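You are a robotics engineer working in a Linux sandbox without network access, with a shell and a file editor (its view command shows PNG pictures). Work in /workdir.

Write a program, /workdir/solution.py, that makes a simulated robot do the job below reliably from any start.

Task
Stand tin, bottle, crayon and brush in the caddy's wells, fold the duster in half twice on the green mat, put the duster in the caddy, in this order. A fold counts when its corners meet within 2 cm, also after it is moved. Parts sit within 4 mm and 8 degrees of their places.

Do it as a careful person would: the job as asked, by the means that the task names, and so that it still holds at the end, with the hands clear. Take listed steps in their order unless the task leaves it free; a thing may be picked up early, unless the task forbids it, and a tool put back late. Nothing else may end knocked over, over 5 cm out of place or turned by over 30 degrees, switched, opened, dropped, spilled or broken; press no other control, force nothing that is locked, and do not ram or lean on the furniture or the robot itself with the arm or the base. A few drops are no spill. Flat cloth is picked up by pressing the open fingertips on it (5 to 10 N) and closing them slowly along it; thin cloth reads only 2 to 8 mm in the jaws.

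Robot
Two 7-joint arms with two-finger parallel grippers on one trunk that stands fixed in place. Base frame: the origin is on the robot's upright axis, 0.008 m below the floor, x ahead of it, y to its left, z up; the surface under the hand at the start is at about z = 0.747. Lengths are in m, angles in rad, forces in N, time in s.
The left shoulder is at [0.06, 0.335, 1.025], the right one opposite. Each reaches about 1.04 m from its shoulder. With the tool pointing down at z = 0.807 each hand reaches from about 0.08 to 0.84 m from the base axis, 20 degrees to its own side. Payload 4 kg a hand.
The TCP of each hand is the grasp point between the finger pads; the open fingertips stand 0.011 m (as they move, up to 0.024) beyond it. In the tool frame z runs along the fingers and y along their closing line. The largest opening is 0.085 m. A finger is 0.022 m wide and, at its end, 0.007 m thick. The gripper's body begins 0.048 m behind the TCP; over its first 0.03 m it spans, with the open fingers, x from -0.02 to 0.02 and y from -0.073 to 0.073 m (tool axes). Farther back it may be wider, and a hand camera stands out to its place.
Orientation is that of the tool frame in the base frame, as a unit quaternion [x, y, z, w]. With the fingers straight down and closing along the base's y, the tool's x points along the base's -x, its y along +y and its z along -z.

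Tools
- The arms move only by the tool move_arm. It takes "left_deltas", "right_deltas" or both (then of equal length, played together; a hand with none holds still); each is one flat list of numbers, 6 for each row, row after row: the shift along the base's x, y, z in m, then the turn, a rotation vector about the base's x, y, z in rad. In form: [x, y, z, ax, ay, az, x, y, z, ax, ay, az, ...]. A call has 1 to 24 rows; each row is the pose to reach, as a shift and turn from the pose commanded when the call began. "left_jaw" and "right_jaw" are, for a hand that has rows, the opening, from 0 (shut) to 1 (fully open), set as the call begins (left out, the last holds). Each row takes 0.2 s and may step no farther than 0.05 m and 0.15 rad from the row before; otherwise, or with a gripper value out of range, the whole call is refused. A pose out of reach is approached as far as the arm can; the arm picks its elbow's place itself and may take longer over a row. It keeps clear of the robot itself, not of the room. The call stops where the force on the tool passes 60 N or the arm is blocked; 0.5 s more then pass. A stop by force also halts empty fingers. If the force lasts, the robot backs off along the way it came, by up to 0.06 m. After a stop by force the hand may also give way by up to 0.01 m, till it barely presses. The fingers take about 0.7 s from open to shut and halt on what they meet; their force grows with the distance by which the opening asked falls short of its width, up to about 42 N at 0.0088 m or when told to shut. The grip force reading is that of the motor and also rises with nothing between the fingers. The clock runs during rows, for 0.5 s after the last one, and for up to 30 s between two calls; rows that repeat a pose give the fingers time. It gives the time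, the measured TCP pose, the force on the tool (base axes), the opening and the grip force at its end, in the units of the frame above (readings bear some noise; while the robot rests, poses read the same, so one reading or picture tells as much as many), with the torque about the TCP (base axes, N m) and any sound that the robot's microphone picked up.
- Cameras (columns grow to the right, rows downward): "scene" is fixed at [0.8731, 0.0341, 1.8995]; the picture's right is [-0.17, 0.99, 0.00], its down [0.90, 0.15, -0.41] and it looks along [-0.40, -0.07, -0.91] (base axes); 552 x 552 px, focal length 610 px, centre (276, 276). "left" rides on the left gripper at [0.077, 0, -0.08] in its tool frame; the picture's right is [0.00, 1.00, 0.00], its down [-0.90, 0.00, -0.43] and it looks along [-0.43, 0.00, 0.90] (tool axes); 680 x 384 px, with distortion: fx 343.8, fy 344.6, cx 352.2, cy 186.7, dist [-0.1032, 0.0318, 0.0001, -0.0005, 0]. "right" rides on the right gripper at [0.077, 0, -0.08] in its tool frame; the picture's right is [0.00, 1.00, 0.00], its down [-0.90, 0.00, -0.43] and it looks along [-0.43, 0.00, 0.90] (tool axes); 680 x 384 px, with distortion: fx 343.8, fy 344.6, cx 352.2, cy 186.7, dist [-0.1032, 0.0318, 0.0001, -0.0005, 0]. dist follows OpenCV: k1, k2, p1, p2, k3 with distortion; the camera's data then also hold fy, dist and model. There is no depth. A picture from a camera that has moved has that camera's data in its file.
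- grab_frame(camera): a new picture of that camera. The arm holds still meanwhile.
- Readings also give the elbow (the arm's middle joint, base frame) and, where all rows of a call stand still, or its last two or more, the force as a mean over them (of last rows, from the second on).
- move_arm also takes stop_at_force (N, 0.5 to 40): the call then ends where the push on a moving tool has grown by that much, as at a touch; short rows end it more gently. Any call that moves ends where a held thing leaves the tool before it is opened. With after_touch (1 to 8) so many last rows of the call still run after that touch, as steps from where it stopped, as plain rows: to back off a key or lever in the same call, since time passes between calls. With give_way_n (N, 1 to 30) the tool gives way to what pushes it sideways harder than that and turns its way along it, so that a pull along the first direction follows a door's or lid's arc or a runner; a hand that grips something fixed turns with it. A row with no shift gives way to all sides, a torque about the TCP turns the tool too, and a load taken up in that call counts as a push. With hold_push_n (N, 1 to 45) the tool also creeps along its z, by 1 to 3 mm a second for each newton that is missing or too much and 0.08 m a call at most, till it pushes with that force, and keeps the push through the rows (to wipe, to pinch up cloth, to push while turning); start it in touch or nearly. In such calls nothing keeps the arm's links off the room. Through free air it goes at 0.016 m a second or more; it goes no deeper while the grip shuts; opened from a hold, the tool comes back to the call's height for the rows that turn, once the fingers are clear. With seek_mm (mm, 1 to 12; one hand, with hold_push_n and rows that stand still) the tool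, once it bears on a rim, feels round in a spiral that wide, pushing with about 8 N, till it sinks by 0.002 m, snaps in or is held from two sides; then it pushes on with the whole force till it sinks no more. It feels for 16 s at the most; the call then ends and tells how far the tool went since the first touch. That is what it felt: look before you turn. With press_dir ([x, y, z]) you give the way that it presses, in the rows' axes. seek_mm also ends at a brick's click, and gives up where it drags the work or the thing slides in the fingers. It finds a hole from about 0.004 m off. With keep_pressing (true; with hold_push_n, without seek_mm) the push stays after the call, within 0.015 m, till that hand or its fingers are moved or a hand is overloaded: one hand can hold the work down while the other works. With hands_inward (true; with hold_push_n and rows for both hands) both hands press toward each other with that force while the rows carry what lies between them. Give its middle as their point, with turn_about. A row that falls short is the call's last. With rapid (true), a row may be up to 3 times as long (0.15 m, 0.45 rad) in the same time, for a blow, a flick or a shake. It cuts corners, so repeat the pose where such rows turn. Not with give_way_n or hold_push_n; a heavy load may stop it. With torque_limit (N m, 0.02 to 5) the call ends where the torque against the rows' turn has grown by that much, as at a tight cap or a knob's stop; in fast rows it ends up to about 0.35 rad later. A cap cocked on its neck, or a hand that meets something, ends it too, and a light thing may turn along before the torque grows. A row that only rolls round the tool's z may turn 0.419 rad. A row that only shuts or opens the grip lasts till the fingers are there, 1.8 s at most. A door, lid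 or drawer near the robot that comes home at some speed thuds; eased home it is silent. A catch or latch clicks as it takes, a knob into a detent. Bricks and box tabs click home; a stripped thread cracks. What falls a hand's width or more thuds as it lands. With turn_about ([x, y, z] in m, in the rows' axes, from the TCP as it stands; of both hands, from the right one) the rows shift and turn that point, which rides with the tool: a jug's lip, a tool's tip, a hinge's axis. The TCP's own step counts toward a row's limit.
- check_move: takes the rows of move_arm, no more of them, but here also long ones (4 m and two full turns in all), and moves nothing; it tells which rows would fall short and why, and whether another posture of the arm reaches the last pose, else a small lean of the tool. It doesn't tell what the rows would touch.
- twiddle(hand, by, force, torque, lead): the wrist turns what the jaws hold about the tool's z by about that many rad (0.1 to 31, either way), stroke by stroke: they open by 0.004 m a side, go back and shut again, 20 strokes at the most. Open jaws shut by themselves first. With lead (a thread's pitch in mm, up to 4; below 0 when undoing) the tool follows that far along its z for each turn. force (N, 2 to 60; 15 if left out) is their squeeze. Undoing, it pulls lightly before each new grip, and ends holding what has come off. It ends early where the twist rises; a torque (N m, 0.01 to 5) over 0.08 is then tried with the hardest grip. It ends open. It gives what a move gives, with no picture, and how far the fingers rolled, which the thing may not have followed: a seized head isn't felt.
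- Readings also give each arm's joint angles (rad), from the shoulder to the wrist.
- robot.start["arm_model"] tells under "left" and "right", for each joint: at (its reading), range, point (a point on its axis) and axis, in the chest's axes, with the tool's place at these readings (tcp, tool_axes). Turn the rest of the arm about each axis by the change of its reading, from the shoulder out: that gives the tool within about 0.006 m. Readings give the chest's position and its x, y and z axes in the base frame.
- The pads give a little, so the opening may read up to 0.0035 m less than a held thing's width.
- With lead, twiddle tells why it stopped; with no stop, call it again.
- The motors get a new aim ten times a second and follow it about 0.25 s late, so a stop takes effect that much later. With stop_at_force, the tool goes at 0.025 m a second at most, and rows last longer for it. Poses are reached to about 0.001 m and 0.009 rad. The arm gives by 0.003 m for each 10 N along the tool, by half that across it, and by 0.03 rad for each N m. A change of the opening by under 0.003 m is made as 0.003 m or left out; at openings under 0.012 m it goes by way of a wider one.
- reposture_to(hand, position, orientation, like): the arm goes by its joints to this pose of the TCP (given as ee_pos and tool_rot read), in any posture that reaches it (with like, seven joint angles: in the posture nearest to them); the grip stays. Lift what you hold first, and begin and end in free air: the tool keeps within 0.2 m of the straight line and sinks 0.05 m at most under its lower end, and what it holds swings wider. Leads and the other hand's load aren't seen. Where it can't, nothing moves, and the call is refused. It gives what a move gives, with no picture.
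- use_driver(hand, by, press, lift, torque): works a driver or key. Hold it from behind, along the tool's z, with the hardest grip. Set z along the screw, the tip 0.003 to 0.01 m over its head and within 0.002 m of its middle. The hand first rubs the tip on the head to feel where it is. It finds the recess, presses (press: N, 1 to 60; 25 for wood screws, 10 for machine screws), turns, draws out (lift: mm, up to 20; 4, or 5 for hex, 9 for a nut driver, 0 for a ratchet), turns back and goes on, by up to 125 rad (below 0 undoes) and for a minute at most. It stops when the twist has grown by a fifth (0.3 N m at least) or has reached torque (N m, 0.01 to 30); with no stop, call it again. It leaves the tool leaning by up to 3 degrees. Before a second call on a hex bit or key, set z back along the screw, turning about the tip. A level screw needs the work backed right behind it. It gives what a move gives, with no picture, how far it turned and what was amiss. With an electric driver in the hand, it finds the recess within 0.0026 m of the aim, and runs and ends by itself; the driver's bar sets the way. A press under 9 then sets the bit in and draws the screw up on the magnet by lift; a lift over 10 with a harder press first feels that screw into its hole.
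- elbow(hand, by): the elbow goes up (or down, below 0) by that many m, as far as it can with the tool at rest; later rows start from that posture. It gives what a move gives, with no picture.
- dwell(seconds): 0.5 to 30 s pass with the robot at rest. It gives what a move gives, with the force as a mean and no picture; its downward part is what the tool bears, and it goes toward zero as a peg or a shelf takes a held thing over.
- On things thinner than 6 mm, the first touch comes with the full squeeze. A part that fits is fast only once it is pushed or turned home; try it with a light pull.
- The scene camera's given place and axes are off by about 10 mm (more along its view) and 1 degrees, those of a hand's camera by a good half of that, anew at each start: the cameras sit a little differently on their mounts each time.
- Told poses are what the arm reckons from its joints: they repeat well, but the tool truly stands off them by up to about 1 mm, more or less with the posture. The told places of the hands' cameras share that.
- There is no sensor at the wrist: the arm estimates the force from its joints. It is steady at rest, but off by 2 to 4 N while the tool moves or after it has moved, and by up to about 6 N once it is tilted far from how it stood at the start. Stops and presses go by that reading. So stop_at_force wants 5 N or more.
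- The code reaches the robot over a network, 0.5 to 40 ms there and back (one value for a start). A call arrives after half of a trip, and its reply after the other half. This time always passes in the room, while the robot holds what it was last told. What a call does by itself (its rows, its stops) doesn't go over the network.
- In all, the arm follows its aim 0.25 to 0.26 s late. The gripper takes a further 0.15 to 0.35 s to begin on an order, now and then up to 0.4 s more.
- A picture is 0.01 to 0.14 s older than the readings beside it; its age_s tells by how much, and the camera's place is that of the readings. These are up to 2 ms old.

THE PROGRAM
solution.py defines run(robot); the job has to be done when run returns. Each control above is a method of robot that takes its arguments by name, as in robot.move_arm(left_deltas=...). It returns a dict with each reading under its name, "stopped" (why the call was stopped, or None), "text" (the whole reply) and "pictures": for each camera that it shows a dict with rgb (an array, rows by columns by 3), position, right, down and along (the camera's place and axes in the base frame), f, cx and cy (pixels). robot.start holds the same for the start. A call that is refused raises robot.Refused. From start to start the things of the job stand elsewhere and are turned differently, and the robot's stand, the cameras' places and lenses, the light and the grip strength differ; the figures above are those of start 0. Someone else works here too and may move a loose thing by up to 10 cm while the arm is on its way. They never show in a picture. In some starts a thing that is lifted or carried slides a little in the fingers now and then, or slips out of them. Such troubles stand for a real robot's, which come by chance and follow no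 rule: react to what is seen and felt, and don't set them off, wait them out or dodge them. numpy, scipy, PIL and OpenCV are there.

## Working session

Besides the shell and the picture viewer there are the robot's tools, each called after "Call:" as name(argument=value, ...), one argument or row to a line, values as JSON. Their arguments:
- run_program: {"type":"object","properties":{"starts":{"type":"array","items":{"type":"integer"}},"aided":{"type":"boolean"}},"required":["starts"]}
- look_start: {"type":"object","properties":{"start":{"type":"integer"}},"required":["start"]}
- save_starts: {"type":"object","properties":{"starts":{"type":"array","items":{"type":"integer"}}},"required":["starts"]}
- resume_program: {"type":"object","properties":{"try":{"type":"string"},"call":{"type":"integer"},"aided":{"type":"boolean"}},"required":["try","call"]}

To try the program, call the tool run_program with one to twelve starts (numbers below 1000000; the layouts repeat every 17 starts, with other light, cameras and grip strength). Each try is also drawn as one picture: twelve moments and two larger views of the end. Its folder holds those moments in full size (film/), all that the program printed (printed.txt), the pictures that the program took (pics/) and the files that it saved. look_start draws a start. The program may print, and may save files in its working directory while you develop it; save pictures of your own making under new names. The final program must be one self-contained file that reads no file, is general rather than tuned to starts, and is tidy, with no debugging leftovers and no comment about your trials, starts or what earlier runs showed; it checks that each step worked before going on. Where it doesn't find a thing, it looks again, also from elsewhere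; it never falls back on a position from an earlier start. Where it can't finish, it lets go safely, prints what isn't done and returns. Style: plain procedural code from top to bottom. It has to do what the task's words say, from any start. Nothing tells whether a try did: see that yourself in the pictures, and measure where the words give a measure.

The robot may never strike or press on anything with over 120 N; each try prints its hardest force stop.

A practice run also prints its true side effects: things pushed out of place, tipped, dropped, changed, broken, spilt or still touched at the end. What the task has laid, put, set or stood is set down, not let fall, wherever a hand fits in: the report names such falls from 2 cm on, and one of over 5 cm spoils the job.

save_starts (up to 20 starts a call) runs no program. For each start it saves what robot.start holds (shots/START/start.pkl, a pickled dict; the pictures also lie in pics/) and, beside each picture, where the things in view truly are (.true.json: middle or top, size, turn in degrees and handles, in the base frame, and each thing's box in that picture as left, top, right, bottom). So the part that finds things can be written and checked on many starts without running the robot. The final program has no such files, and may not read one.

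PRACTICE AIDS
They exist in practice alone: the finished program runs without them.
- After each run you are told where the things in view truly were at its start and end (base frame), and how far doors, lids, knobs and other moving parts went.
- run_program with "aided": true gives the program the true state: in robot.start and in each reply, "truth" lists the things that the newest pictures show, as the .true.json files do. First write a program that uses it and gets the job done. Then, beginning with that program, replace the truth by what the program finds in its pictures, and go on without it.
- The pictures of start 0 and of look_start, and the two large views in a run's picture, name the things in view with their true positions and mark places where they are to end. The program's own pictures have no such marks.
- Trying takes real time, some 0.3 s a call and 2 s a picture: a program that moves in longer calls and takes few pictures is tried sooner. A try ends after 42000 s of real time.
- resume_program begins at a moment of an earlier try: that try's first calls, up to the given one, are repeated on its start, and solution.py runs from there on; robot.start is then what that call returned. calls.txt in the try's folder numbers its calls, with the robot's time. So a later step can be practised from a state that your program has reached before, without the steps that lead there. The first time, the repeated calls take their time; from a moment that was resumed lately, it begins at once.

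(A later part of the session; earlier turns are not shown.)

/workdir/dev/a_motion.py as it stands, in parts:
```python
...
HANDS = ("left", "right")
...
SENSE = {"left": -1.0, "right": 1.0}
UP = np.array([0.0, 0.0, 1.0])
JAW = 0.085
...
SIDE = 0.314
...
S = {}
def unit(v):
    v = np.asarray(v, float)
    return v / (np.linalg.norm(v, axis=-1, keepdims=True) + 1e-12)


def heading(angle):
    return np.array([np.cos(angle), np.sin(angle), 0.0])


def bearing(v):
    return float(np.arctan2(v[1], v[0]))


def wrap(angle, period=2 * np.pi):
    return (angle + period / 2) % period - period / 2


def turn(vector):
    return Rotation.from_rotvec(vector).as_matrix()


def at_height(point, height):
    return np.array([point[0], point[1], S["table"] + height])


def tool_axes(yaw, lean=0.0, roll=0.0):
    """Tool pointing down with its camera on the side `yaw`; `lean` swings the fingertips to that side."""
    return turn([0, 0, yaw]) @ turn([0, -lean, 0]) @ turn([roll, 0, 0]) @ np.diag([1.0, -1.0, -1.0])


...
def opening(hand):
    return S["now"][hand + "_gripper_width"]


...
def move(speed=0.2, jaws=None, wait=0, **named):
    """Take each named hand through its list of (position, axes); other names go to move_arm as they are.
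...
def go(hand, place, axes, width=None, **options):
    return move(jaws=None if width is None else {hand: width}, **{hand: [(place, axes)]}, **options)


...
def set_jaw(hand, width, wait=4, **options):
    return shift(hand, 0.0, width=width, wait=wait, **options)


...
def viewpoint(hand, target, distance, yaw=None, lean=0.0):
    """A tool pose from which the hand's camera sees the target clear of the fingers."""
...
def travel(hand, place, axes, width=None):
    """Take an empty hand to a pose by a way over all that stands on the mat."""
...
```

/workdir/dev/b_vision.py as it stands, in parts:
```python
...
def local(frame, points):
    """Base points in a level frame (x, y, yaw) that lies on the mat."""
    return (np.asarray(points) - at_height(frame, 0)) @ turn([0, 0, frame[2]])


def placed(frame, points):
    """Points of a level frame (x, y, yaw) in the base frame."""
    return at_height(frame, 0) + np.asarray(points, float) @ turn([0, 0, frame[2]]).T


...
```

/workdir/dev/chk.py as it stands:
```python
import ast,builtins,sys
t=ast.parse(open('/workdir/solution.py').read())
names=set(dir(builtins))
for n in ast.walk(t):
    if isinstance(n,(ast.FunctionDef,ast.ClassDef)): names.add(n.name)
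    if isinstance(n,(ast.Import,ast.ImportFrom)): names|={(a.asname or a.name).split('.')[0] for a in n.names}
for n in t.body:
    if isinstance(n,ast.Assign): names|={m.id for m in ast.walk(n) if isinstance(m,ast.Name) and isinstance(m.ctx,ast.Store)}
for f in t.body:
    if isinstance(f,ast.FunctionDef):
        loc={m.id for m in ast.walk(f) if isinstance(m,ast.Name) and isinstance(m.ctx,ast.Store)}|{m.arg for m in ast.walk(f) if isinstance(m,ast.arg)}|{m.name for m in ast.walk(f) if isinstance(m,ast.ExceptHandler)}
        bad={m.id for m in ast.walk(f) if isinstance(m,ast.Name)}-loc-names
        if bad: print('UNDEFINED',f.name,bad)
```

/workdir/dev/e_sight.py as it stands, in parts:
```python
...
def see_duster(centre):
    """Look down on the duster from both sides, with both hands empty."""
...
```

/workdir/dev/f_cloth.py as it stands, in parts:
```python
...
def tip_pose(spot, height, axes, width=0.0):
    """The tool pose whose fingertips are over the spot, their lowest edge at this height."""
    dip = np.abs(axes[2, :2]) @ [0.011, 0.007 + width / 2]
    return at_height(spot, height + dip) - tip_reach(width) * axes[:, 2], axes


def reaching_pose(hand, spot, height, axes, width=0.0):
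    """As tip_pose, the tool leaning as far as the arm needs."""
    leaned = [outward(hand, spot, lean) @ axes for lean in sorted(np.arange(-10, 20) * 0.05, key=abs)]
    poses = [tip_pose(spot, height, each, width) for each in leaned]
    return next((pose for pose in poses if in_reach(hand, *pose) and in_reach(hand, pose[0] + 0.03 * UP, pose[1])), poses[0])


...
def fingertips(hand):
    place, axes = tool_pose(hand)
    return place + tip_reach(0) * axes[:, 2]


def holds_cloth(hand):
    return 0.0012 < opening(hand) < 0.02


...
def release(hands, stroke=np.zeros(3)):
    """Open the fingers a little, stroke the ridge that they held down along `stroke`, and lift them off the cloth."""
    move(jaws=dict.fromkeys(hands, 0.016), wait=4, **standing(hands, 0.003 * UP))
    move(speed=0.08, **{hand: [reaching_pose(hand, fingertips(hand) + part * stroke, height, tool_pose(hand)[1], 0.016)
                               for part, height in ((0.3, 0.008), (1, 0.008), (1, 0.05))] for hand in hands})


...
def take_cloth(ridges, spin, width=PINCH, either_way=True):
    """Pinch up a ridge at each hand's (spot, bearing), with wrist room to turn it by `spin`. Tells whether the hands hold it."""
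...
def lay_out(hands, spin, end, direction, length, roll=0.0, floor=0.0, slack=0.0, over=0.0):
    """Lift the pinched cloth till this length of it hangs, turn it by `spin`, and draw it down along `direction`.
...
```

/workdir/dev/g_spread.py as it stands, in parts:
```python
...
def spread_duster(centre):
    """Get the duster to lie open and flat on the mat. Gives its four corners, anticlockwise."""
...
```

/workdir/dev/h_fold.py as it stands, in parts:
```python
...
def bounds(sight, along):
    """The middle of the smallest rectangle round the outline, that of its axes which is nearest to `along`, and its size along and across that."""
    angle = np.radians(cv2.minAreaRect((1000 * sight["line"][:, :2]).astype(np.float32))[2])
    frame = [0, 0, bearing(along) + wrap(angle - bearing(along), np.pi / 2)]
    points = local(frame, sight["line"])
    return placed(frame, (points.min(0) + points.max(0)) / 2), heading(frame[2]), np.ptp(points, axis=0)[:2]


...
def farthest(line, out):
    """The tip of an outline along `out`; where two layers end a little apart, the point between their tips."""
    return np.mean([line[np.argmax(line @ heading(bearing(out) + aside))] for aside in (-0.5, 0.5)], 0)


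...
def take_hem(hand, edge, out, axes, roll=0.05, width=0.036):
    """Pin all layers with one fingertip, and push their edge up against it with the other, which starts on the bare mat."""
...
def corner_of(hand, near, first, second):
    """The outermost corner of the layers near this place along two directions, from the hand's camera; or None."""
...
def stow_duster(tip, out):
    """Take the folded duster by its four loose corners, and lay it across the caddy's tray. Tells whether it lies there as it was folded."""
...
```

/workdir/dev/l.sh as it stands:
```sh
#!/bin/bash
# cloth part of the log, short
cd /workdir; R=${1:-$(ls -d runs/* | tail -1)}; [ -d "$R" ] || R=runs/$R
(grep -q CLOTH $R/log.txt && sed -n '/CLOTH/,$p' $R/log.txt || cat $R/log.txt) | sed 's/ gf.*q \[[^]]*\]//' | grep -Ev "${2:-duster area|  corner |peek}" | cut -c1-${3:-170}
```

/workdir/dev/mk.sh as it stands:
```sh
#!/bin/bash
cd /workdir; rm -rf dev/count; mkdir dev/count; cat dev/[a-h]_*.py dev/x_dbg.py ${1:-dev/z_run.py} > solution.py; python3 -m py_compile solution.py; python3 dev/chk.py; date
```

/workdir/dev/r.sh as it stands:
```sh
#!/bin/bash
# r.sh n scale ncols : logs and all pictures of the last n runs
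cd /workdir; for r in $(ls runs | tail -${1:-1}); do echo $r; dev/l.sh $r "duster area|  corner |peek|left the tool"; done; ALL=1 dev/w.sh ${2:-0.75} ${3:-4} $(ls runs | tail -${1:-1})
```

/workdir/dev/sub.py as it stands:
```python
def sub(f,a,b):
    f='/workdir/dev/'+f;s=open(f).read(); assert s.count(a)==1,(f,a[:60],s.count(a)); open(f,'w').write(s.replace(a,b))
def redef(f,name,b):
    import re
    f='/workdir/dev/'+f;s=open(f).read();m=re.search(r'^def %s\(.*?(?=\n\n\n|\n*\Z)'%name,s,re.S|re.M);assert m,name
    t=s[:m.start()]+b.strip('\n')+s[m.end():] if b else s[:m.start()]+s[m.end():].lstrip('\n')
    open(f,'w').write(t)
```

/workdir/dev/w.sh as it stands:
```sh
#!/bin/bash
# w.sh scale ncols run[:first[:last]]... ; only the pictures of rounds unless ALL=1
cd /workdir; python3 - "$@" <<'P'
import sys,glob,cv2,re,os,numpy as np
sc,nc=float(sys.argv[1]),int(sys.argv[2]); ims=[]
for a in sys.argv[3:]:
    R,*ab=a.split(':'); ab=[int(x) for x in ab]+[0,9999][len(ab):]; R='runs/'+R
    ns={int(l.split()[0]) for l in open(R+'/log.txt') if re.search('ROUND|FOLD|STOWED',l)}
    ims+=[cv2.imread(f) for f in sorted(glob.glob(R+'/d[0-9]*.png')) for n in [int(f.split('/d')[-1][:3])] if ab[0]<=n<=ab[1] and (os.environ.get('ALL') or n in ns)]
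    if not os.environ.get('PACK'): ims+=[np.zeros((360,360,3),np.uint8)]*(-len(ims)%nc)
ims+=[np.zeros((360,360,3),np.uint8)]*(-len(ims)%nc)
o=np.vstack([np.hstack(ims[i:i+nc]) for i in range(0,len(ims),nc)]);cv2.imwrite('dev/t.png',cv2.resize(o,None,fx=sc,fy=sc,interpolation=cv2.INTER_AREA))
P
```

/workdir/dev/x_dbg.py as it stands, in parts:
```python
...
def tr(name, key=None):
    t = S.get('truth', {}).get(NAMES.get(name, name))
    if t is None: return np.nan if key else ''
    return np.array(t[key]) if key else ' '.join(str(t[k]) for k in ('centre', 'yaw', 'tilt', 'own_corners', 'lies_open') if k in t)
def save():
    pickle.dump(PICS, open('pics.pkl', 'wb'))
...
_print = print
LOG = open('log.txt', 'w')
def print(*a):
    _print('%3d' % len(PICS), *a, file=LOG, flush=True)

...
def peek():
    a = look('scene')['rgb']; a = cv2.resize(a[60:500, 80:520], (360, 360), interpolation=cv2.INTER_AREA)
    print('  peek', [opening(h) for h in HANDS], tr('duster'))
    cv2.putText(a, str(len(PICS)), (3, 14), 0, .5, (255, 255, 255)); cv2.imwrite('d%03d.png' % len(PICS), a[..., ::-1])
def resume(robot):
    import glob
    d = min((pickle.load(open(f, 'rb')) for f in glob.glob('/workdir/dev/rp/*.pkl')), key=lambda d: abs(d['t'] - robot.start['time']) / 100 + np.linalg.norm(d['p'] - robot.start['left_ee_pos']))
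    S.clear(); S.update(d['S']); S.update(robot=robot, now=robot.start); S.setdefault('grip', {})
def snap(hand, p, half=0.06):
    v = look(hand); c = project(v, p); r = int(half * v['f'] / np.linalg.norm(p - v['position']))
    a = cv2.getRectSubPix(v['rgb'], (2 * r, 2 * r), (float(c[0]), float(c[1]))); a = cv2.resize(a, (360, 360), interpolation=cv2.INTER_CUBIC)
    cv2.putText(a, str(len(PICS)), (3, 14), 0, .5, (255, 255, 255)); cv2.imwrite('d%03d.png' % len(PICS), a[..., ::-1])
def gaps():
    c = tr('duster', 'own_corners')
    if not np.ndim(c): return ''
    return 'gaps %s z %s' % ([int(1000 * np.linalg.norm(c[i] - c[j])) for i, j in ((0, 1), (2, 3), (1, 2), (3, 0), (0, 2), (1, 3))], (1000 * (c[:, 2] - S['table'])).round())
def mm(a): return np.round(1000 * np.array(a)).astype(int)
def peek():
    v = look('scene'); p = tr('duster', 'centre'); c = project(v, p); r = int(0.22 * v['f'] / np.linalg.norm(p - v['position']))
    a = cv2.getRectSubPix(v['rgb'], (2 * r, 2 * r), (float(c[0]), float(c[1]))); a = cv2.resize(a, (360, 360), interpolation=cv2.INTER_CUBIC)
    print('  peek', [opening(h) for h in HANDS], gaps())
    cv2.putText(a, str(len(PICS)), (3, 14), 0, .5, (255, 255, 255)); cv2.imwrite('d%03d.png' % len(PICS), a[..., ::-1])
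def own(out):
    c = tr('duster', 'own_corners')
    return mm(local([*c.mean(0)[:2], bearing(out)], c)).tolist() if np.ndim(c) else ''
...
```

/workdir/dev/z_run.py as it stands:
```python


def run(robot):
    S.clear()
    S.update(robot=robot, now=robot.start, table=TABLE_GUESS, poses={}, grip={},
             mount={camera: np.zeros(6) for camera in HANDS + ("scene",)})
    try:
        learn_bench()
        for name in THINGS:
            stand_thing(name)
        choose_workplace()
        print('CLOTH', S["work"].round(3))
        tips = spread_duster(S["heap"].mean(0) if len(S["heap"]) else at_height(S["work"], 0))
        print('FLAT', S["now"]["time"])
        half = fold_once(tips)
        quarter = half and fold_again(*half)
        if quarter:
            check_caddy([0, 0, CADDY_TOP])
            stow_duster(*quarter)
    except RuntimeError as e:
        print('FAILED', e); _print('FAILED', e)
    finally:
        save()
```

```bash
cd /workdir/dev; cat b_vision.py; ls ../ ; ls ../runs 2>/dev/null | tail -30
```

```text
# ---------------------------------------------------------------- pictures

def look(camera):
    """A new picture, with the pose of the hand that took it."""
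    reply = S["robot"].grab_frame(camera=camera)
    view = dict(reply["pictures"][camera], camera=camera)
    view["hands"] = {hand: tool_pose(hand) + (opening(hand),) for hand in HANDS}
    keep(view, reply)  # DBG
    return view


def camera_pose(view):
    """The camera's place and axes (as rows), corrected for how it sits on its mount."""
    mount = S["mount"][view["camera"]]
    axes = np.array([view["right"], view["down"], view["along"]])
    return view["position"] + mount[:3] @ axes, turn(mount[3:]).T @ axes


def lens(view):
    matrix = np.array([[view["f"], 0, view["cx"] - 0.5], [0, view.get("fy", view["f"]), view["cy"] - 0.5], [0, 0, 1]])
    return matrix, np.array(view.get("dist", np.zeros(5)), float)


def project(view, points):
    place, axes = camera_pose(view)
    matrix, (k1, k2, p1, p2, k3) = lens(view)
    local = (np.asarray(points) - place) @ axes.T
    depth = np.maximum(local[..., 2], 0.005)
    x, y = np.clip(local[..., 0] / depth, -3, 3), np.clip(local[..., 1] / depth, -3, 3)
    r = x * x + y * y
    bulge = 1 + r * (k1 + r * (k2 + r * k3))
    return np.stack([matrix[0, 2] + matrix[0, 0] * (x * bulge + 2 * p1 * x * y + p2 * (r + 2 * x * x)),
                     matrix[1, 2] + matrix[1, 1] * (y * bulge + 2 * p2 * x * y + p1 * (r + 2 * y * y))], -1)


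def sample(image, pixels):
    """The image's values at these pixels, zero outside it."""
    grid = np.asarray(pixels, np.float32)
    flat = grid.reshape(-1, 2)
    padded = np.pad(flat, ((0, -len(flat) % 1024), (0, 0))).reshape(-1, 1024, 2)
    values = cv2.remap(np.asarray(image, np.float32), padded, None, cv2.INTER_LINEAR)
    return values.reshape((-1,) + image.shape[2:])[:len(flat)].reshape(grid.shape[:-1] + image.shape[2:])


def finger_parts(width):
    """The gripper as convex pieces, in tool axes."""
    tip, inner = tip_reach(width), width / 2
    levels = [(0.011, inner, inner + 0.008, tip), (0.011, inner, inner + 0.016, tip - 0.016), (0.012, inner, inner + 0.018, tip - 0.036)]
    links = [(0.015, inner, inner + 0.034, tip - 0.036), (0.02, inner, inner + 0.036, tip - 0.045), (0.02, 0.0, 0.073, -0.07), (0.02, 0.0, 0.073, -0.08)]
    return [np.array([[sx * x, side * y, z] for x, y0, y1, z in part for sx in (-1, 1) for y in (y0, y1)])
            for side in (-1, 1) for part in (levels, links)]


def unhidden(view):
    """1 where no gripper stands in the way in this picture."""
    if "unhidden" not in view:
        hidden = np.zeros(view["rgb"].shape[:2], np.uint8)
        for hand, (place, axes, width) in view["hands"].items():
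            parts = finger_parts(width)
            if hand != view["camera"]:
                parts += [np.array([[x, y, z] for x in (-0.045, 0.095) for y in (-0.05, 0.05) for z in (-0.07, -0.36)])]
            for part in parts:
                points = place + part @ axes.T
                if hand == view["camera"] or ((points - view["position"]) @ view["along"]).min() > 0.02:
                    cv2.fillConvexPoly(hidden, cv2.convexHull(project(view, points).astype(np.int32)), 1)
        view["unhidden"] = 1.0 - cv2.dilate(hidden, np.ones((9, 9))).astype(np.float32)
    return view["unhidden"]


def colours(view):
    """Masks of the colours that the mat and the things of the job have."""
    if "colours" not in view:
        rgb = cv2.GaussianBlur(view["rgb"].astype(np.float32) / 255, (0, 0), 0.7)
        hue, sat, value = cv2.split(cv2.cvtColor(rgb, cv2.COLOR_RGB2HSV))
        hue = np.where(hue > 330, hue - 360, hue)
        green = (hue > 80) & (hue < 168) & (sat > 0.1)
        level = np.median(value[green]) if green.sum() > 2000 else 0.5
        view["colours"] = {
            "green": green & (value > 0.3 * level),
            "yellow": (hue > 41) & (hue < 72) & ((sat > 0.45) | (sat > 0.15) & (value > 1.3 * level)),
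            "cloth": (hue > 38) & (hue < 70) & (sat > 0.15),
            "tan": np.where(value < 0.97, (hue > 29) & (hue < 46), (hue > 35) & (hue < 58)) & (sat > 0.28) & (value > 0.9 * level),
            "caddy": (hue > 10) & (hue < 33) & (sat > 0.25),
            "brown": (hue > 2) & (hue < 36) & (sat > 0.3) & (value < 1.2 * level),
            "orange": (hue > 5) & (hue < 28) & (sat > 0.35) & (value > 0.85 * level),
            "white": (sat < 0.22) & (value > 1.15 * level) & ~(green & (value < 1.5 * level)) | (sat < 0.1) & (value > 0.9 * level),
            "grey": (sat < 0.35) & ~green,
            "black": (value < 0.9 * level) & (sat < 0.42) & ~green | (value < 0.35 * level)}
        view["colours"]["metal"] = view["colours"]["white"] | view["colours"]["grey"] & (value > 0.8 * level)
    return view["colours"]


def level_grid(centre, half, step, height):
    """A square of points at this height over the mat; rows run along x, columns along y."""
    offsets = np.arange(-half, half, step)
    x, y = np.meshgrid(centre[0] + offsets, centre[1] + offsets, indexing="ij")
    return np.stack([x, y, np.full_like(x, S["table"] + height)], -1)


def colour_map(views, colour, grid):
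    """For each grid point, the share of the views that show it in this colour, and whether any shows it."""
    hits, seen = 0.0, 0.0
    for view in views:
        pixels = project(view, grid)
        hits = hits + sample(colours(view)[colour] * unhidden(view), pixels)
        seen = seen + sample(unhidden(view), pixels)
    return hits / np.maximum(seen, 0.5), seen > 0.5


def largest_patch(mask):
    labels, count = ndimage.label(mask)
    return labels == 1 + np.argmax(np.bincount(labels.ravel())[1:]) if count else np.zeros(mask.shape, bool)


def local(frame, points):
    """Base points in a level frame (x, y, yaw) that lies on the mat."""
    return (np.asarray(points) - at_height(frame, 0)) @ turn([0, 0, frame[2]])


def placed(frame, points):
    """Points of a level frame (x, y, yaw) in the base frame."""
    return at_height(frame, 0) + np.asarray(points, float) @ turn([0, 0, frame[2]]).T


def find_edges(image, pixels, normals, reach, falling=False):
    """The clearest colour step within `reach` pixels along each normal, and its size."""
    offsets = np.arange(-reach - 1.5, reach + 1.51, 0.5)
    across = normals[:, None] * offsets[:, None]
    along = normals[:, None, ::-1] * [1, -1]
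    profile = sum(sample(image, pixels[:, None] + across + k * along) for k in (-1, 0, 1)) / 3
    steps = profile[:, :-4] - profile[:, 4:]
    steps = steps if falling else np.linalg.norm(steps, axis=-1)
    offsets = offsets[2:-2]
    peaks = (steps[:, 1:-1] >= steps[:, :-2]) & (steps[:, 1:-1] >= steps[:, 2:])
    liking = np.sqrt(np.maximum(steps[:, 1:-1], 0)) * peaks * np.exp(-0.5 * (offsets[1:-1] / reach) ** 2)
    best, each = 1 + liking.argmax(1), np.arange(len(pixels))
    before, size, after = steps[each, best - 1], steps[each, best], steps[each, best + 1]
    fine = np.clip(0.25 * (after - before) / np.maximum(2 * size - before - after, 1e-3), -0.25, 0.25)
    return pixels + normals * (offsets[best] + fine)[:, None], size * (liking.max(1) > 0)


def picture_normals(view, points, tangents):
    """Where the points fall in the picture, and the direction to the right of their tangents there."""
    pixels = project(view, points)
    return pixels, unit(project(view, points + 0.0005 * tangents) - pixels)[:, ::-1] * [-1, 1]


# ---------------------------------------------------------------- mat, caddy and cameras

def outline(half_x, half_y, radius, z, spacing):
    """Points and tangents anticlockwise round a rectangle whose corners are rounded with this radius."""
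    points, tangents = [], []
    for quarter, (sx, sy) in enumerate([(1, 1), (-1, 1), (-1, -1), (1, -1)]):
        corner = np.array([sx * half_x, sy * half_y, z])
        count = int(np.ceil(radius * np.pi / 2 / spacing))
        for angle in (quarter + (np.arange(count) + 0.5) / max(count, 1)) * np.pi / 2:
            points.append(corner + radius * heading(angle))
            tangents.append(heading(angle + np.pi / 2))
        length = 2 * (half_y if quarter % 2 else half_x)
        count = int(length / spacing)
        for part in (np.arange(count) + 0.5) / max(count, 1):
            tangents.append(heading((quarter + 2) * np.pi / 2))
            points.append(corner + radius * heading((quarter + 1) * np.pi / 2) + part * length * tangents[-1])
    return np.array(points), np.array(tangents)


def caddy_edges():
    """The edges of the caddy's top face, each with the face on the left of its tangent."""
    points, tangents = outline(*CADDY_HALF, 0, CADDY_TOP, 0.008)
    holes = [(TRAY, outline(TRAY_HALF, TRAY_HALF, 0, CADDY_TOP, 0.008))]
    holes += [([thing["well"], WELL_ROW, 0], outline(*thing["rim"], CADDY_TOP, 0.003)) for thing in THINGS.values()]
    return (np.vstack([points] + [rim[0] + centre for centre, rim in holes]),
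            np.vstack([tangents] + [-rim[1] for _, rim in holes]))


def match_caddy(view, frame, search):
    """The caddy's edges in this picture, sought up to `search` pixels from where the frame puts them."""
    points, tangents = caddy_edges()
    pixels, normals = picture_normals(view, placed(frame, points), tangents @ turn([0, 0, frame[2]]).T)
    red = view["rgb"][..., 0].astype(np.float32)
    soft = cv2.GaussianBlur(red, (0, 0), 1.2)
    slopes = np.dstack(np.gradient(soft)[::-1]) * unhidden(view)[..., None]
    arms = pixels - np.median(pixels, 0)
    steps = np.arange(-search, search + 1, 2.0)
    shifts = np.stack(np.meshgrid(steps, steps), -1).reshape(-1, 1, 2)
    warps = [(0, 0)] if search < 15 else [(grow, twist) for grow in (-0.06, -0.03, 0, 0.03, 0.06) for twist in (-0.015, 0.015)]
    best = -1.0
    for grow, twist in warps:
        warped = pixels + grow * arms + twist * arms[:, ::-1] * [-1, 1]
        scores = np.clip(-(sample(slopes, warped[::2] + shifts) * normals[::2]).sum(-1), 0, 6).sum(1)
        if scores.max() > best:
            best, guess = scores.max(), warped + shifts[scores.argmax()]
    x, y = np.clip(arms / 200, -3, 3).T
    one, zero = np.ones_like(x), np.zeros_like(x)
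    flow = np.array([[one, zero, x, y, zero, zero, x * x, x * y], [zero, one, zero, zero, x, y, x * y, y * y]]).transpose(2, 0, 1)
    lever = (normals[:, :, None] * flow).sum(1)
    for reach in (5, 3, 2, 2):
        seen = (sample(unhidden(view), guess + 4 * normals) > 0.99) & (sample(unhidden(view), guess - 4 * normals) > 0.99)
        found, size = find_edges(red, guess, normals, reach, falling=True)
        errors = ((found - guess) * normals).sum(1)
        weights = seen * (size > 7) / (1 + (3 * errors / reach) ** 2)
        guess = guess + flow @ np.linalg.solve(lever.T @ (weights[:, None] * lever) + 0.1 * np.eye(8), lever.T @ (weights * errors))
    good = seen & (size > 7) & (np.abs(errors) < 1.0)
    return dict(view=view, points=points[good], pixels=found[good], normals=normals[good], share=good.sum() / max(seen.sum(), 60))


def edge_errors(matches, frame):
    return np.concatenate([((project(m["view"], placed(frame, m["points"])) - m["pixels"]) * m["normals"]).sum(1) for m in matches])


def fit_caddy(view, frame, search):
    """The caddy's frame from its edges in this picture, and the share of them that was found."""
    match = match_caddy(view, frame, search)
    if len(match["points"]) > 20:
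        frame = least_squares(lambda f: edge_errors([match], f), frame, loss="soft_l1", x_scale=0.005).x
    return frame, match["share"]


def calibrate(views, frame, felt=None):
    """Work out the cameras' mounts, the mat's height (unless it was felt) and the caddy's frame from these pictures of the caddy."""
    cameras = sorted({view["camera"] for view in views})

    def misfit(values, matches):
        S["table"] = felt or values[3]
        S["mount"].update(zip(cameras, values[4:].reshape(-1, 6)))
        return np.r_[edge_errors(matches, values), values[4:] / np.tile(np.repeat([0.005, 0.009], 3), len(cameras)) * 2]

    values = np.concatenate([frame, [S["table"]]] + [S["mount"][camera] for camera in cameras])
    for search in (36, 16, 4):
        matches = [match for match in (match_caddy(view, values, search) for view in views) if match["share"] > 0.6]
        if len(matches) < 3:
            return None
        values = least_squares(misfit, values, args=(matches,), loss="soft_l1", f_scale=2.0, x_scale=0.005).x
        spread = np.median(np.abs(misfit(values, matches)))
    return values[:3] if spread < 0.6 and len(matches) >= len(views) - 1 else None


def rough_caddy(views):
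    """The caddy's frame, but for a half turn, as that of a patch of its colour and size with green round it."""
    grid = level_grid(S["mat"], 0.6, 0.004, 0.02)
    on_mat = (np.abs(local(S["mat"], grid)[..., :2]) < MAT_HALF + 0.01).all(-1)
    wood = (colour_map(views, "caddy", grid)[0] * on_mat - colour_map(views, "green", grid)[0]).astype(np.float32)
    best = (0.0, None)
    for yaw in np.radians(np.arange(0, 180, 2)):
        out = (np.abs(local([0, 0, yaw], level_grid([0, 0], 0.22, 0.004, 0))[..., :2]) - CADDY_HALF).max(-1)
        pattern = (out < 0) * (0.3 + (out > -0.02)) - (out > 0.004) * (out < 0.024)
        scores = cv2.filter2D(wood, -1, (pattern / np.abs(pattern).sum()).astype(np.float32), borderType=cv2.BORDER_CONSTANT)
        if scores.max() > max(best[0], 0.3):
            best = (scores.max(), np.r_[grid.reshape(-1, 3)[scores.argmax(), :2], yaw])
    return best[1]


def find_caddy(view):
    """The caddy's frame from a picture that shows it whole, or None."""
    rough = rough_caddy([view])
    if rough is None:
        return None
    frame, share = max((fit_caddy(view, rough + [0, 0, half_turn], 20) for half_turn in (0, np.pi)), key=lambda fit: fit[1])
    return frame if share > 0.5 else None


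def find_mat(views):
    """The mat's frame, from its near and its left edge: x points away from the robot."""
    grid = level_grid([0.6, 0.0], 0.9, 0.004, 0.0)
    share, seen = colour_map(views, "green", grid)
    patch = ndimage.binary_fill_holes(largest_patch(ndimage.binary_opening(share > 0.4, np.ones((4, 4)))))
    if patch.sum() < 10000:
        return None
    border = grid[patch & ndimage.binary_dilation(seen & ~patch)]

    def straightness(yaw):
        return sum((np.histogram(line, np.arange(-1.3, 1.3, 0.008))[0] ** 2.0).sum() for line in local([0, 0, yaw], border).T[:2])

    yaw = max(np.radians(np.arange(-44.75, 45, 0.5)), key=straightness)
    spread = local([0, 0, yaw], grid[patch])
    middle = placed([0, 0, yaw], [np.percentile(spread[:, 0], 0.2) + MAT_HALF[0], np.percentile(spread[:, 1], 99.8) - MAT_HALF[1], 0])
    return np.array([middle[0], middle[1], yaw])
__pycache__
dev
pics
runs
shots
solution.py
start0
040_start2
041_start2
042_start2
043_start2
044_start2
045_start2
046_start2
047_start4
048_start14
049_start12
050_start2
051_start100
051_start101
051_start102
051_start103
051_start104
051_start105
051_start106
051_start107
051_start108
051_start109
051_start110
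051_start111
052_start2
053_start2
054_start2
055_start2
056_start2
057_start2
058_start2
```

View /workdir/start0/pics/000_scene.png

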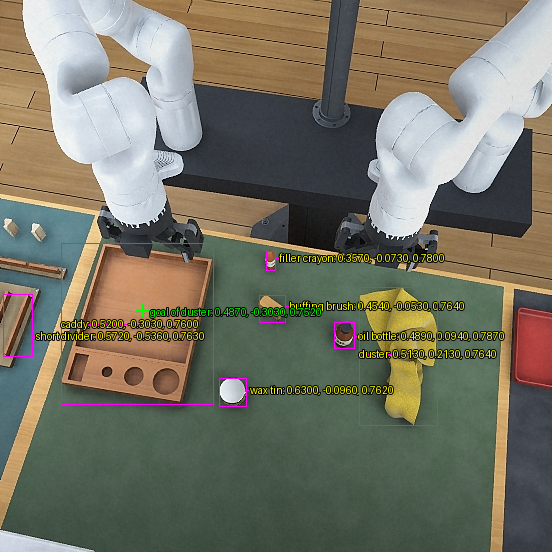

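```bash
cd /workdir/dev; cp h_fold.py old_h_fold2.txt; python3 - <<'E'
from sub import *
redef('h_fold.py','flip','')
redef('h_fold.py','make_room','')
redef('h_fold.py','fold_once','''
def fold_once(tips):
    """Lift the open duster by its middle line, so that its halves hang together, and lay them down as one with the crease toward the robot."""
    centre = placed(S["work"], [-0.03, np.clip(0.12 - S["work"][1], 0, 0.09), 0])
    middles = (tips + np.roll(tips, 1, 0)) / 2
    k = np.argmax(local(S["work"], middles)[:, 1])
    line = middles[k] - middles[k - 2]
    along, direction = unit(line + np.cross(UP, middles[k - 1] - middles[k - 3])), -heading(bearing(centre + [0.2, 0, 0]))
    spin = wrap(bearing(direction) - np.pi / 2 - bearing(along))
    ridges = {hand: (tips.mean(0) - SENSE[hand] * (line @ along / 2 - 0.035) * along, bearing(along)) for hand in HANDS}
    if not (take_cloth(ridges, spin) and lay_out(HANDS, spin, centre + 0.06 * direction, direction, SIDE / 2 - 0.02, roll=0.45)):
        return None
    release(HANDS, 0.045 * direction)
    sight = see_duster(centre)
    middle, along, size = bounds(sight, direction)
    print('FOLD1', size.round(3), 'area %.3f' % (sight["area"] / SIDE ** 2), gaps())  # DBG
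    return (sight, along) if np.hypot(2 * size[0] - SIDE, size[1] - SIDE) < 0.03 and sight["area"] > 0.46 * SIDE ** 2 else None
''')
redef('h_fold.py','fold_again','''
def trace_hem(hand, first, last, out, roll):
    """Slip a finger under the hem where it is raised, run it along under all layers, and close on them."""
    axes = turn(roll * np.cross(UP, out)) @ tool_axes(bearing(last - first), S['v']['rake'])
    poses = [tip_pose(spot - width / 2 * np.cos(roll) * out, height, axes, width) for spot, height, width in (
        (first + 0.05 * out, 0.11, 0.05), (first + 0.035 * out, 0.02, 0.05), (first + 0.02 * out, 0.002, 0.05), (first, 0.002, 0.05), (last, 0.002, 0.05))]
    if not (travel(hand, *poses[0], 0.05) and move(speed=0.08, **{hand: poses[1:4]})):
        return False
    S['oc']('under', hand)  # DBG
    if not go(hand, *poses[4], speed=0.04, wait=1):
        return False
    S['oc']('traced', hand)  # DBG
    for width in (0.04, 0.03, 0.02, 0.012):
        set_jaw(hand, width, wait=1)
        go(hand, *tip_pose(last - width / 2 * np.cos(roll) * out, 0.002, axes, width))
    set_jaw(hand, 0.0)
    return holds_cloth(hand)


def fold_again(sight, crease):
    """Take the left end of the halved duster by its hem, and turn that half over onto the other.

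    Gives the tip at which the four corners meet and the way it points, or None."""
    way, v = np.cross(UP, crease), S['v']
    (closed, closed_goal), (loose, loose_goal) = [[farthest(sight["line"], unit(end * way + side)) for end in (-1, 1)] for side in (crease, -crease)]
    target = [*loose_goal[:2], bearing(way)]  # DBG
    def oc(tag, hand='scene'):  # DBG
        peek() if hand == 'scene' else snap(hand, fingertips(hand), 0.07)  # DBG
        print('  ', tag, mm(local(target, tr('duster', 'own_corners'))).tolist(), [opening(h) for h in HANDS])  # DBG
    S['oc'] = oc  # DBG
    axes = {"right": tool_axes(bearing(-crease), v['lean']), "left": tool_axes(bearing(-crease))}
    travel("left", *viewpoint("left", (closed + loose) / 2 - 0.12 * way, 0.25, bearing(-way)), JAW)
    travel("right", *reaching_pose("right", closed - 0.02 * crease, 0.11, axes["right"]), JAW)
    closed = corner_of("right", closed, -way, crease)
    if closed is None or not take_hem("right", closed - v['inset'] * crease, -way, axes["right"]):
        return None
    oc('taken', 'left')  # DBG
    axes["right"] = tool_axes(bearing(-crease), 0.3)
    go("right", *reaching_pose("right", closed - (v['inset'] + 0.005) * crease + (0.005 + v['h']) * way, v['h'], axes["right"]), speed=0.05, wait=1)
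    oc('raised', 'left')  # DBG
    if not trace_hem("left", closed - 0.07 * crease + v['depth'] * way, loose + 0.016 * crease + v['depth'] * way, -way, v['roll']):
        return None
    oc('closed', 'left')  # DBG
    goals = {"right": closed_goal - v['inset'] * crease - 0.03 * way, "left": loose_goal + 0.016 * crease - (v['depth'] + 0.003) * way}
    starts = {"right": closed - v['inset'] * crease + 0.03 * way, "left": fingertips("left")}
    for marks in (((0.15, 0.045), (0.35, 0.085), (0.55, 0.095)), ((0.75, 0.075), (0.92, 0.035), (1.0, 0.007))):
        if not move(speed=0.08, wait=1, **{hand: [reaching_pose(hand, starts[hand] + part * (goals[hand] - starts[hand]), height, turn(0.4 * part * np.cross(UP, way)) @ axes[hand])
                                                  for part, height in marks] for hand in HANDS}):
            return None
        oc('carried', 'left' if marks[-1][0] == 1 else 'scene')  # DBG
    release(HANDS, 0.04 * way)
    oc('away', 'left')  # DBG
    sight = see_duster(sight["line"].mean(0) + SIDE / 4 * way)
    middle, along, size = bounds(sight, way)
    print('FOLD2', size.round(3), 'area %.3f' % (sight["area"] / SIDE ** 2), gaps())  # DBG
    out = unit(along + np.cross(UP, along))
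    print('   own', own(out))  # DBG
    return (farthest(sight["line"], out), out) if np.abs(size - SIDE / 2).max() < 0.018 else None
''')
E
cat > y2.py <<'E'


def run(robot):
    resume(robot)
    try:
        S['v'] = dict(lean=0.1, inset=0.022, h=0.035, depth=0.018, roll=0.65, rake=0.1, stow='N')
        tips = spread_duster(at_height(S["work"], 0))
        half = fold_once(tips)
        quarter = half and fold_again(*half)
        if quarter:
            stow_duster(*quarter)
    except Exception as e:
        import traceback; traceback.print_exc(file=LOG)
        print('FAILED', e); _print('FAILED', e)
    finally:
        save()
E
./mk.sh dev/y2.py; ls rp
```

```text
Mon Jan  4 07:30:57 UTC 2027
031_start12_45.pkl
031_start13_57.pkl
031_start14_60.pkl
031_start14_65.pkl
031_start2_49.pkl
031_start4_49.pkl
034_start2_5.pkl
035_start4_5.pkl
054_start2_4.pklTraceback (most recent call last):
  File "<stdin>", line 2, in <module>
  File "/workdir/dev/sub.py", line 5, in redef
    f='/workdir/dev/'+f;s=open(f).read();m=re.search(r'^def %s\(.*?(?=\n\n\n|\n*\Z)'%name,s,re.S|re.M);assert m,name
                                                                                                              ^
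AssertionError: flip
```

Call:
resume_program(
  try="031_start2",
  call=194,
  aided=true,
)

```text
start 2: the program ran to its end; ended at 400 s after 18 calls; force stops 0; side effects: none; picture: runs/059_start2/film.png
truly, at the start (base frame, m): caddy middle [0.625, -0.274, 0.75], turned -80.0 degrees; wax tin middle [0.49, -0.112, 0.752], turned 163.0 degrees; oil bottle middle [0.617, -0.022, 0.777], turned 168.0 degrees; filler crayon middle [0.589, -0.128, 0.77], turned 173.0 degrees; buffing brush middle [0.561, 0.058, 0.754], turned 101.0 degrees; duster middle [0.52, 0.252, 0.756], its own corners [[0.632, 0.278, 0.738], [0.528, 0.262, 0.738], [0.391, 0.161, 0.738], [0.537, 0.309, 0.74]], 26% lying open; green mat top [0.706, 0.01, 0.737], turned 99.0 degrees; caddy top [0.592, -0.279, 0.742], turned 100.0 degrees; drawer pull middle [0.526, -0.569, 0.758], turned -81.0 degrees; short divider middle [0.719, -0.509, 0.753], turned -81.0 degrees
truly, at the end (base frame, m): caddy middle [0.625, -0.274, 0.75], turned -80.0 degrees; wax tin middle [0.725, -0.176, 0.764], turned 146.0 degrees; oil bottle middle [0.735, -0.236, 0.789], turned -166.0 degrees; filler crayon middle [0.744, -0.289, 0.782], turned 51.0 degrees; buffing brush middle [0.753, -0.344, 0.766], turned 10.0 degrees; duster middle [0.548, 0.144, 0.739], its own corners [[0.632, -0.01, 0.739], [0.632, -0.009, 0.738], [0.377, 0.177, 0.738], [0.377, 0.176, 0.738]], 51% lying open; green mat top [0.706, 0.01, 0.737], turned 99.0 degrees; caddy top [0.593, -0.28, 0.742], turned 100.0 degrees; scrap tray middle [0.419, 0.462, 0.748], turned -81.0 degrees
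FAILED 'left'
```

```bash
cd /workdir; dev/r.sh 1 0.9 4
```

```text
059_start2
  2 ROUND 0 364.4 area 0.98 1111 h [ 0  6  4 -1] depth [2 4 2 5] [312 315 314 311] [445 441]
  2    pinched {'left': ([0.55, 0.153], 0.0021), 'right': ([0.585, -0.088], 0.0021)}
  4 FOLD1 [0.158 0.317] area 0.499 gaps [1, 1, 315, 315, 316, 315] z [2. 1. 1. 1.]
Traceback (most recent call last):
  File "solution.py", line 1869, in run
    quarter = half and fold_again(*half)
                       ~~~~~~~~~~^^^^^^^
  File "solution.py", line 1734, in fold_again
    side, inset = -SENSE[hand] * crease, S['v'][hand]
                                         ~~~~~~^^^^^^
KeyError: 'left'
  4 FAILED 'left'
```

View /workdir/dev/t.png

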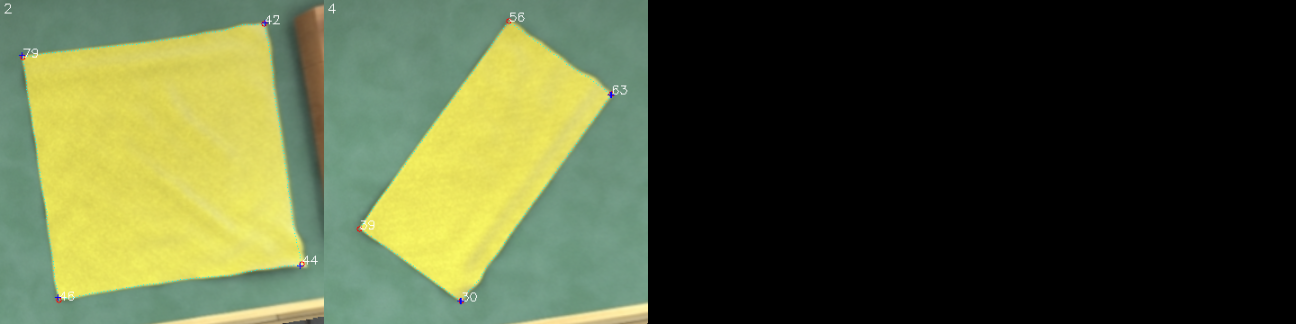

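```bash
cd /workdir/dev; cat > /tmp/p.py <<'E'
import sys; sys.path.insert(0,'/workdir/dev')
from sub import *
redef('h_fold.py','make_room','')
redef('h_fold.py','fold_once','''
def fold_once(tips):
    """Lift the open duster by its middle line, so that its halves hang together, and lay them down as one with the crease toward the robot."""
    centre = placed(S["work"], [-0.03, np.clip(0.12 - S["work"][1], 0, 0.09), 0])
    middles = (tips + np.roll(tips, 1, 0)) / 2
    k = np.argmax(local(S["work"], middles)[:, 1])
    line = middles[k] - middles[k - 2]
    along, direction = unit(line + np.cross(UP, middles[k - 1] - middles[k - 3])), -heading(bearing(centre + [0.2, 0, 0]))
    spin = wrap(bearing(direction) - np.pi / 2 - bearing(along))
    ridges = {hand: (tips.mean(0) - SENSE[hand] * (line @ along / 2 - 0.035) * along, bearing(along)) for hand in HANDS}
    if not (take_cloth(ridges, spin) and lay_out(HANDS, spin, centre + 0.06 * direction, direction, SIDE / 2 - 0.02, roll=0.45)):
        return None
    release(HANDS, 0.045 * direction)
    sight = see_duster(centre)
    middle, along, size = bounds(sight, direction)
    print('FOLD1', size.round(3), 'area %.3f' % (sight["area"] / SIDE ** 2), gaps())  # DBG
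    return (sight, along) if np.hypot(2 * size[0] - SIDE, size[1] - SIDE) < 0.03 and sight["area"] > 0.46 * SIDE ** 2 else None
''')
redef('h_fold.py','fold_again','''
def trace_hem(hand, first, last, out, roll):
    """Slip a finger under the hem where it is raised, run it along under all layers, and close on them."""
    axes = turn(roll * np.cross(UP, out)) @ tool_axes(bearing(last - first), S['v']['rake'])
    poses = [tip_pose(spot - width / 2 * np.cos(roll) * out, height, axes, width) for spot, height, width in (
        (first + 0.05 * out, 0.11, 0.05), (first + 0.035 * out, 0.02, 0.05), (first + 0.02 * out, 0.002, 0.05), (first, 0.002, 0.05), (last, 0.002, 0.05))]
    if not (travel(hand, *poses[0], 0.05) and move(speed=0.08, **{hand: poses[1:4]})):
        return False
    S['oc']('under', hand)  # DBG
    if not go(hand, *poses[4], speed=0.04, wait=1):
        return False
    S['oc']('traced', hand)  # DBG
    for width in (0.04, 0.03, 0.02, 0.012):
        set_jaw(hand, width, wait=1)
        go(hand, *tip_pose(last - width / 2 * np.cos(roll) * out, 0.002, axes, width))
    set_jaw(hand, 0.0)
    return holds_cloth(hand)


def fold_again(sight, crease):
    """Take the left end of the halved duster by its hem, and turn that half over onto the other.

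    Gives the tip at which the four corners meet and the way it points, or None."""
    way, v = np.cross(UP, crease), S['v']
    (closed, closed_goal), (loose, loose_goal) = [[farthest(sight["line"], unit(end * way + side)) for end in (-1, 1)] for side in (crease, -crease)]
    target = [*loose_goal[:2], bearing(way)]  # DBG
    def oc(tag, hand='scene'):  # DBG
        peek() if hand == 'scene' else snap(hand, fingertips(hand), 0.07)  # DBG
        print('  ', tag, mm(local(target, tr('duster', 'own_corners'))).tolist(), [opening(h) for h in HANDS])  # DBG
    S['oc'] = oc  # DBG
    axes = {"right": tool_axes(bearing(-crease), v['lean']), "left": tool_axes(bearing(-crease))}
    travel("left", *viewpoint("left", (closed + loose) / 2 - 0.12 * way, 0.25, bearing(-way)), JAW)
    travel("right", *reaching_pose("right", closed - 0.02 * crease, 0.11, axes["right"]), JAW)
    closed = corner_of("right", closed, -way, crease)
    if closed is None or not take_hem("right", closed - v['inset'] * crease, -way, axes["right"]):
        return None
    oc('taken', 'right')  # DBG
    axes["right"] = tool_axes(bearing(-crease), 0.3)
    go("right", *reaching_pose("right", closed - (v['inset'] + 0.005) * crease + (0.005 + v['h']) * way, v['h'], axes["right"]), speed=0.05, wait=1)
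    snap('left', (closed + loose) / 2, 0.11)  # DBG
    if not trace_hem("left", closed - 0.07 * crease + v['depth'] * way, loose + 0.016 * crease + v['depth'] * way, -way, v['roll']):
        return None
    oc('closed', 'left')  # DBG
    goals = {"right": closed_goal - v['inset'] * crease - 0.03 * way, "left": loose_goal + 0.016 * crease - (v['depth'] + 0.003) * way}
    starts = {"right": closed - v['inset'] * crease + 0.03 * way, "left": fingertips("left")}
    for marks in (((0.15, 0.045), (0.35, 0.085), (0.55, 0.095)), ((0.75, 0.075), (0.92, 0.035), (1.0, 0.007))):
        if not move(speed=0.08, wait=1, **{hand: [reaching_pose(hand, starts[hand] + part * (goals[hand] - starts[hand]), height, turn(0.4 * part * np.cross(UP, way)) @ axes[hand])
                                                  for part, height in marks] for hand in HANDS}):
            return None
        oc('carried', 'left' if marks[-1][0] == 1 else 'scene')  # DBG
    release(HANDS, 0.04 * way)
    oc('away', 'left')  # DBG
    sight = see_duster(sight["line"].mean(0) + SIDE / 4 * way)
    middle, along, size = bounds(sight, way)
    print('FOLD2', size.round(3), 'area %.3f' % (sight["area"] / SIDE ** 2), gaps())  # DBG
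    out = unit(along + np.cross(UP, along))
    print('   own', own(out))  # DBG
    return (farthest(sight["line"], out), out) if np.abs(size - SIDE / 2).max() < 0.018 else None
''')
E
python3 /tmp/p.py && ./mk.sh dev/y2.py
```

```text
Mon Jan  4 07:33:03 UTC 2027
```

Call:
resume_program(
  try="031_start2",
  call=194,
  aided=true,
)

```text
start 2: the program crashed; ended at 407 s after 29 calls; force stops 0; side effects: care cloth is still touched; picture: runs/060_start2/film.png
truly, at the start (base frame, m): caddy middle [0.625, -0.274, 0.75], turned -80.0 degrees; wax tin middle [0.49, -0.112, 0.752], turned 163.0 degrees; oil bottle middle [0.617, -0.022, 0.777], turned 168.0 degrees; filler crayon middle [0.589, -0.128, 0.77], turned 173.0 degrees; buffing brush middle [0.561, 0.058, 0.754], turned 101.0 degrees; duster middle [0.52, 0.252, 0.756], its own corners [[0.632, 0.278, 0.738], [0.528, 0.262, 0.738], [0.391, 0.161, 0.738], [0.537, 0.309, 0.74]], 26% lying open; green mat top [0.706, 0.01, 0.737], turned 99.0 degrees; caddy top [0.592, -0.279, 0.742], turned 100.0 degrees; drawer pull middle [0.526, -0.569, 0.758], turned -81.0 degrees; short divider middle [0.719, -0.509, 0.753], turned -81.0 degrees
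truly, at the end (base frame, m): caddy middle [0.625, -0.274, 0.75], turned -80.0 degrees; wax tin middle [0.725, -0.176, 0.764], turned 146.0 degrees; oil bottle middle [0.735, -0.236, 0.789], turned -166.0 degrees; filler crayon middle [0.744, -0.289, 0.782], turned 51.0 degrees; buffing brush middle [0.753, -0.344, 0.766], turned 10.0 degrees; duster middle [0.524, 0.113, 0.74], its own corners [[0.552, 0.284, 0.74], [0.555, 0.281, 0.738], [0.624, -0.028, 0.738], [0.626, -0.024, 0.738]], 47% lying open; green mat top [0.706, 0.01, 0.737], turned 99.0 degrees; caddy top [0.593, -0.28, 0.742], turned 100.0 degrees; scrap tray middle [0.419, 0.462, 0.748], turned -81.0 degrees
Traceback (most recent call last):
  File "solution.py", line 1891, in run
    save()
    ~~~~^^
  File "solution.py", line 1812, in save
    pickle.dump(PICS, open('pics.pkl', 'wb'))
    ~~~~~~~~~~~^^^^^^^^^^^^^^^^^^^^^^^^^^^^^^
AttributeError: Can't get local object 'fold_again.<locals>.oc'
```

```bash
cd /workdir; dev/r.sh 1 0.9 4
```

```text
060_start2
  2 ROUND 0 364.4 area 0.98 1111 h [ 0  6  4 -1] depth [2 4 2 5] [312 315 314 311] [445 441]
  2    pinched {'left': ([0.55, 0.153], 0.0021), 'right': ([0.585, -0.088], 0.0021)}
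  4 FOLD1 [0.16  0.319] area 0.501 gaps [4, 3, 314, 316, 318, 312] z [2. 1. 1. 1.]
  5    hem right 0.0048
  5   !short [0.445 0.227 0.77 ] 406.8 right [0.4431, 0.225, 0.7622] F [-2.1, 0.5, 4.4] w 0.0015 
```

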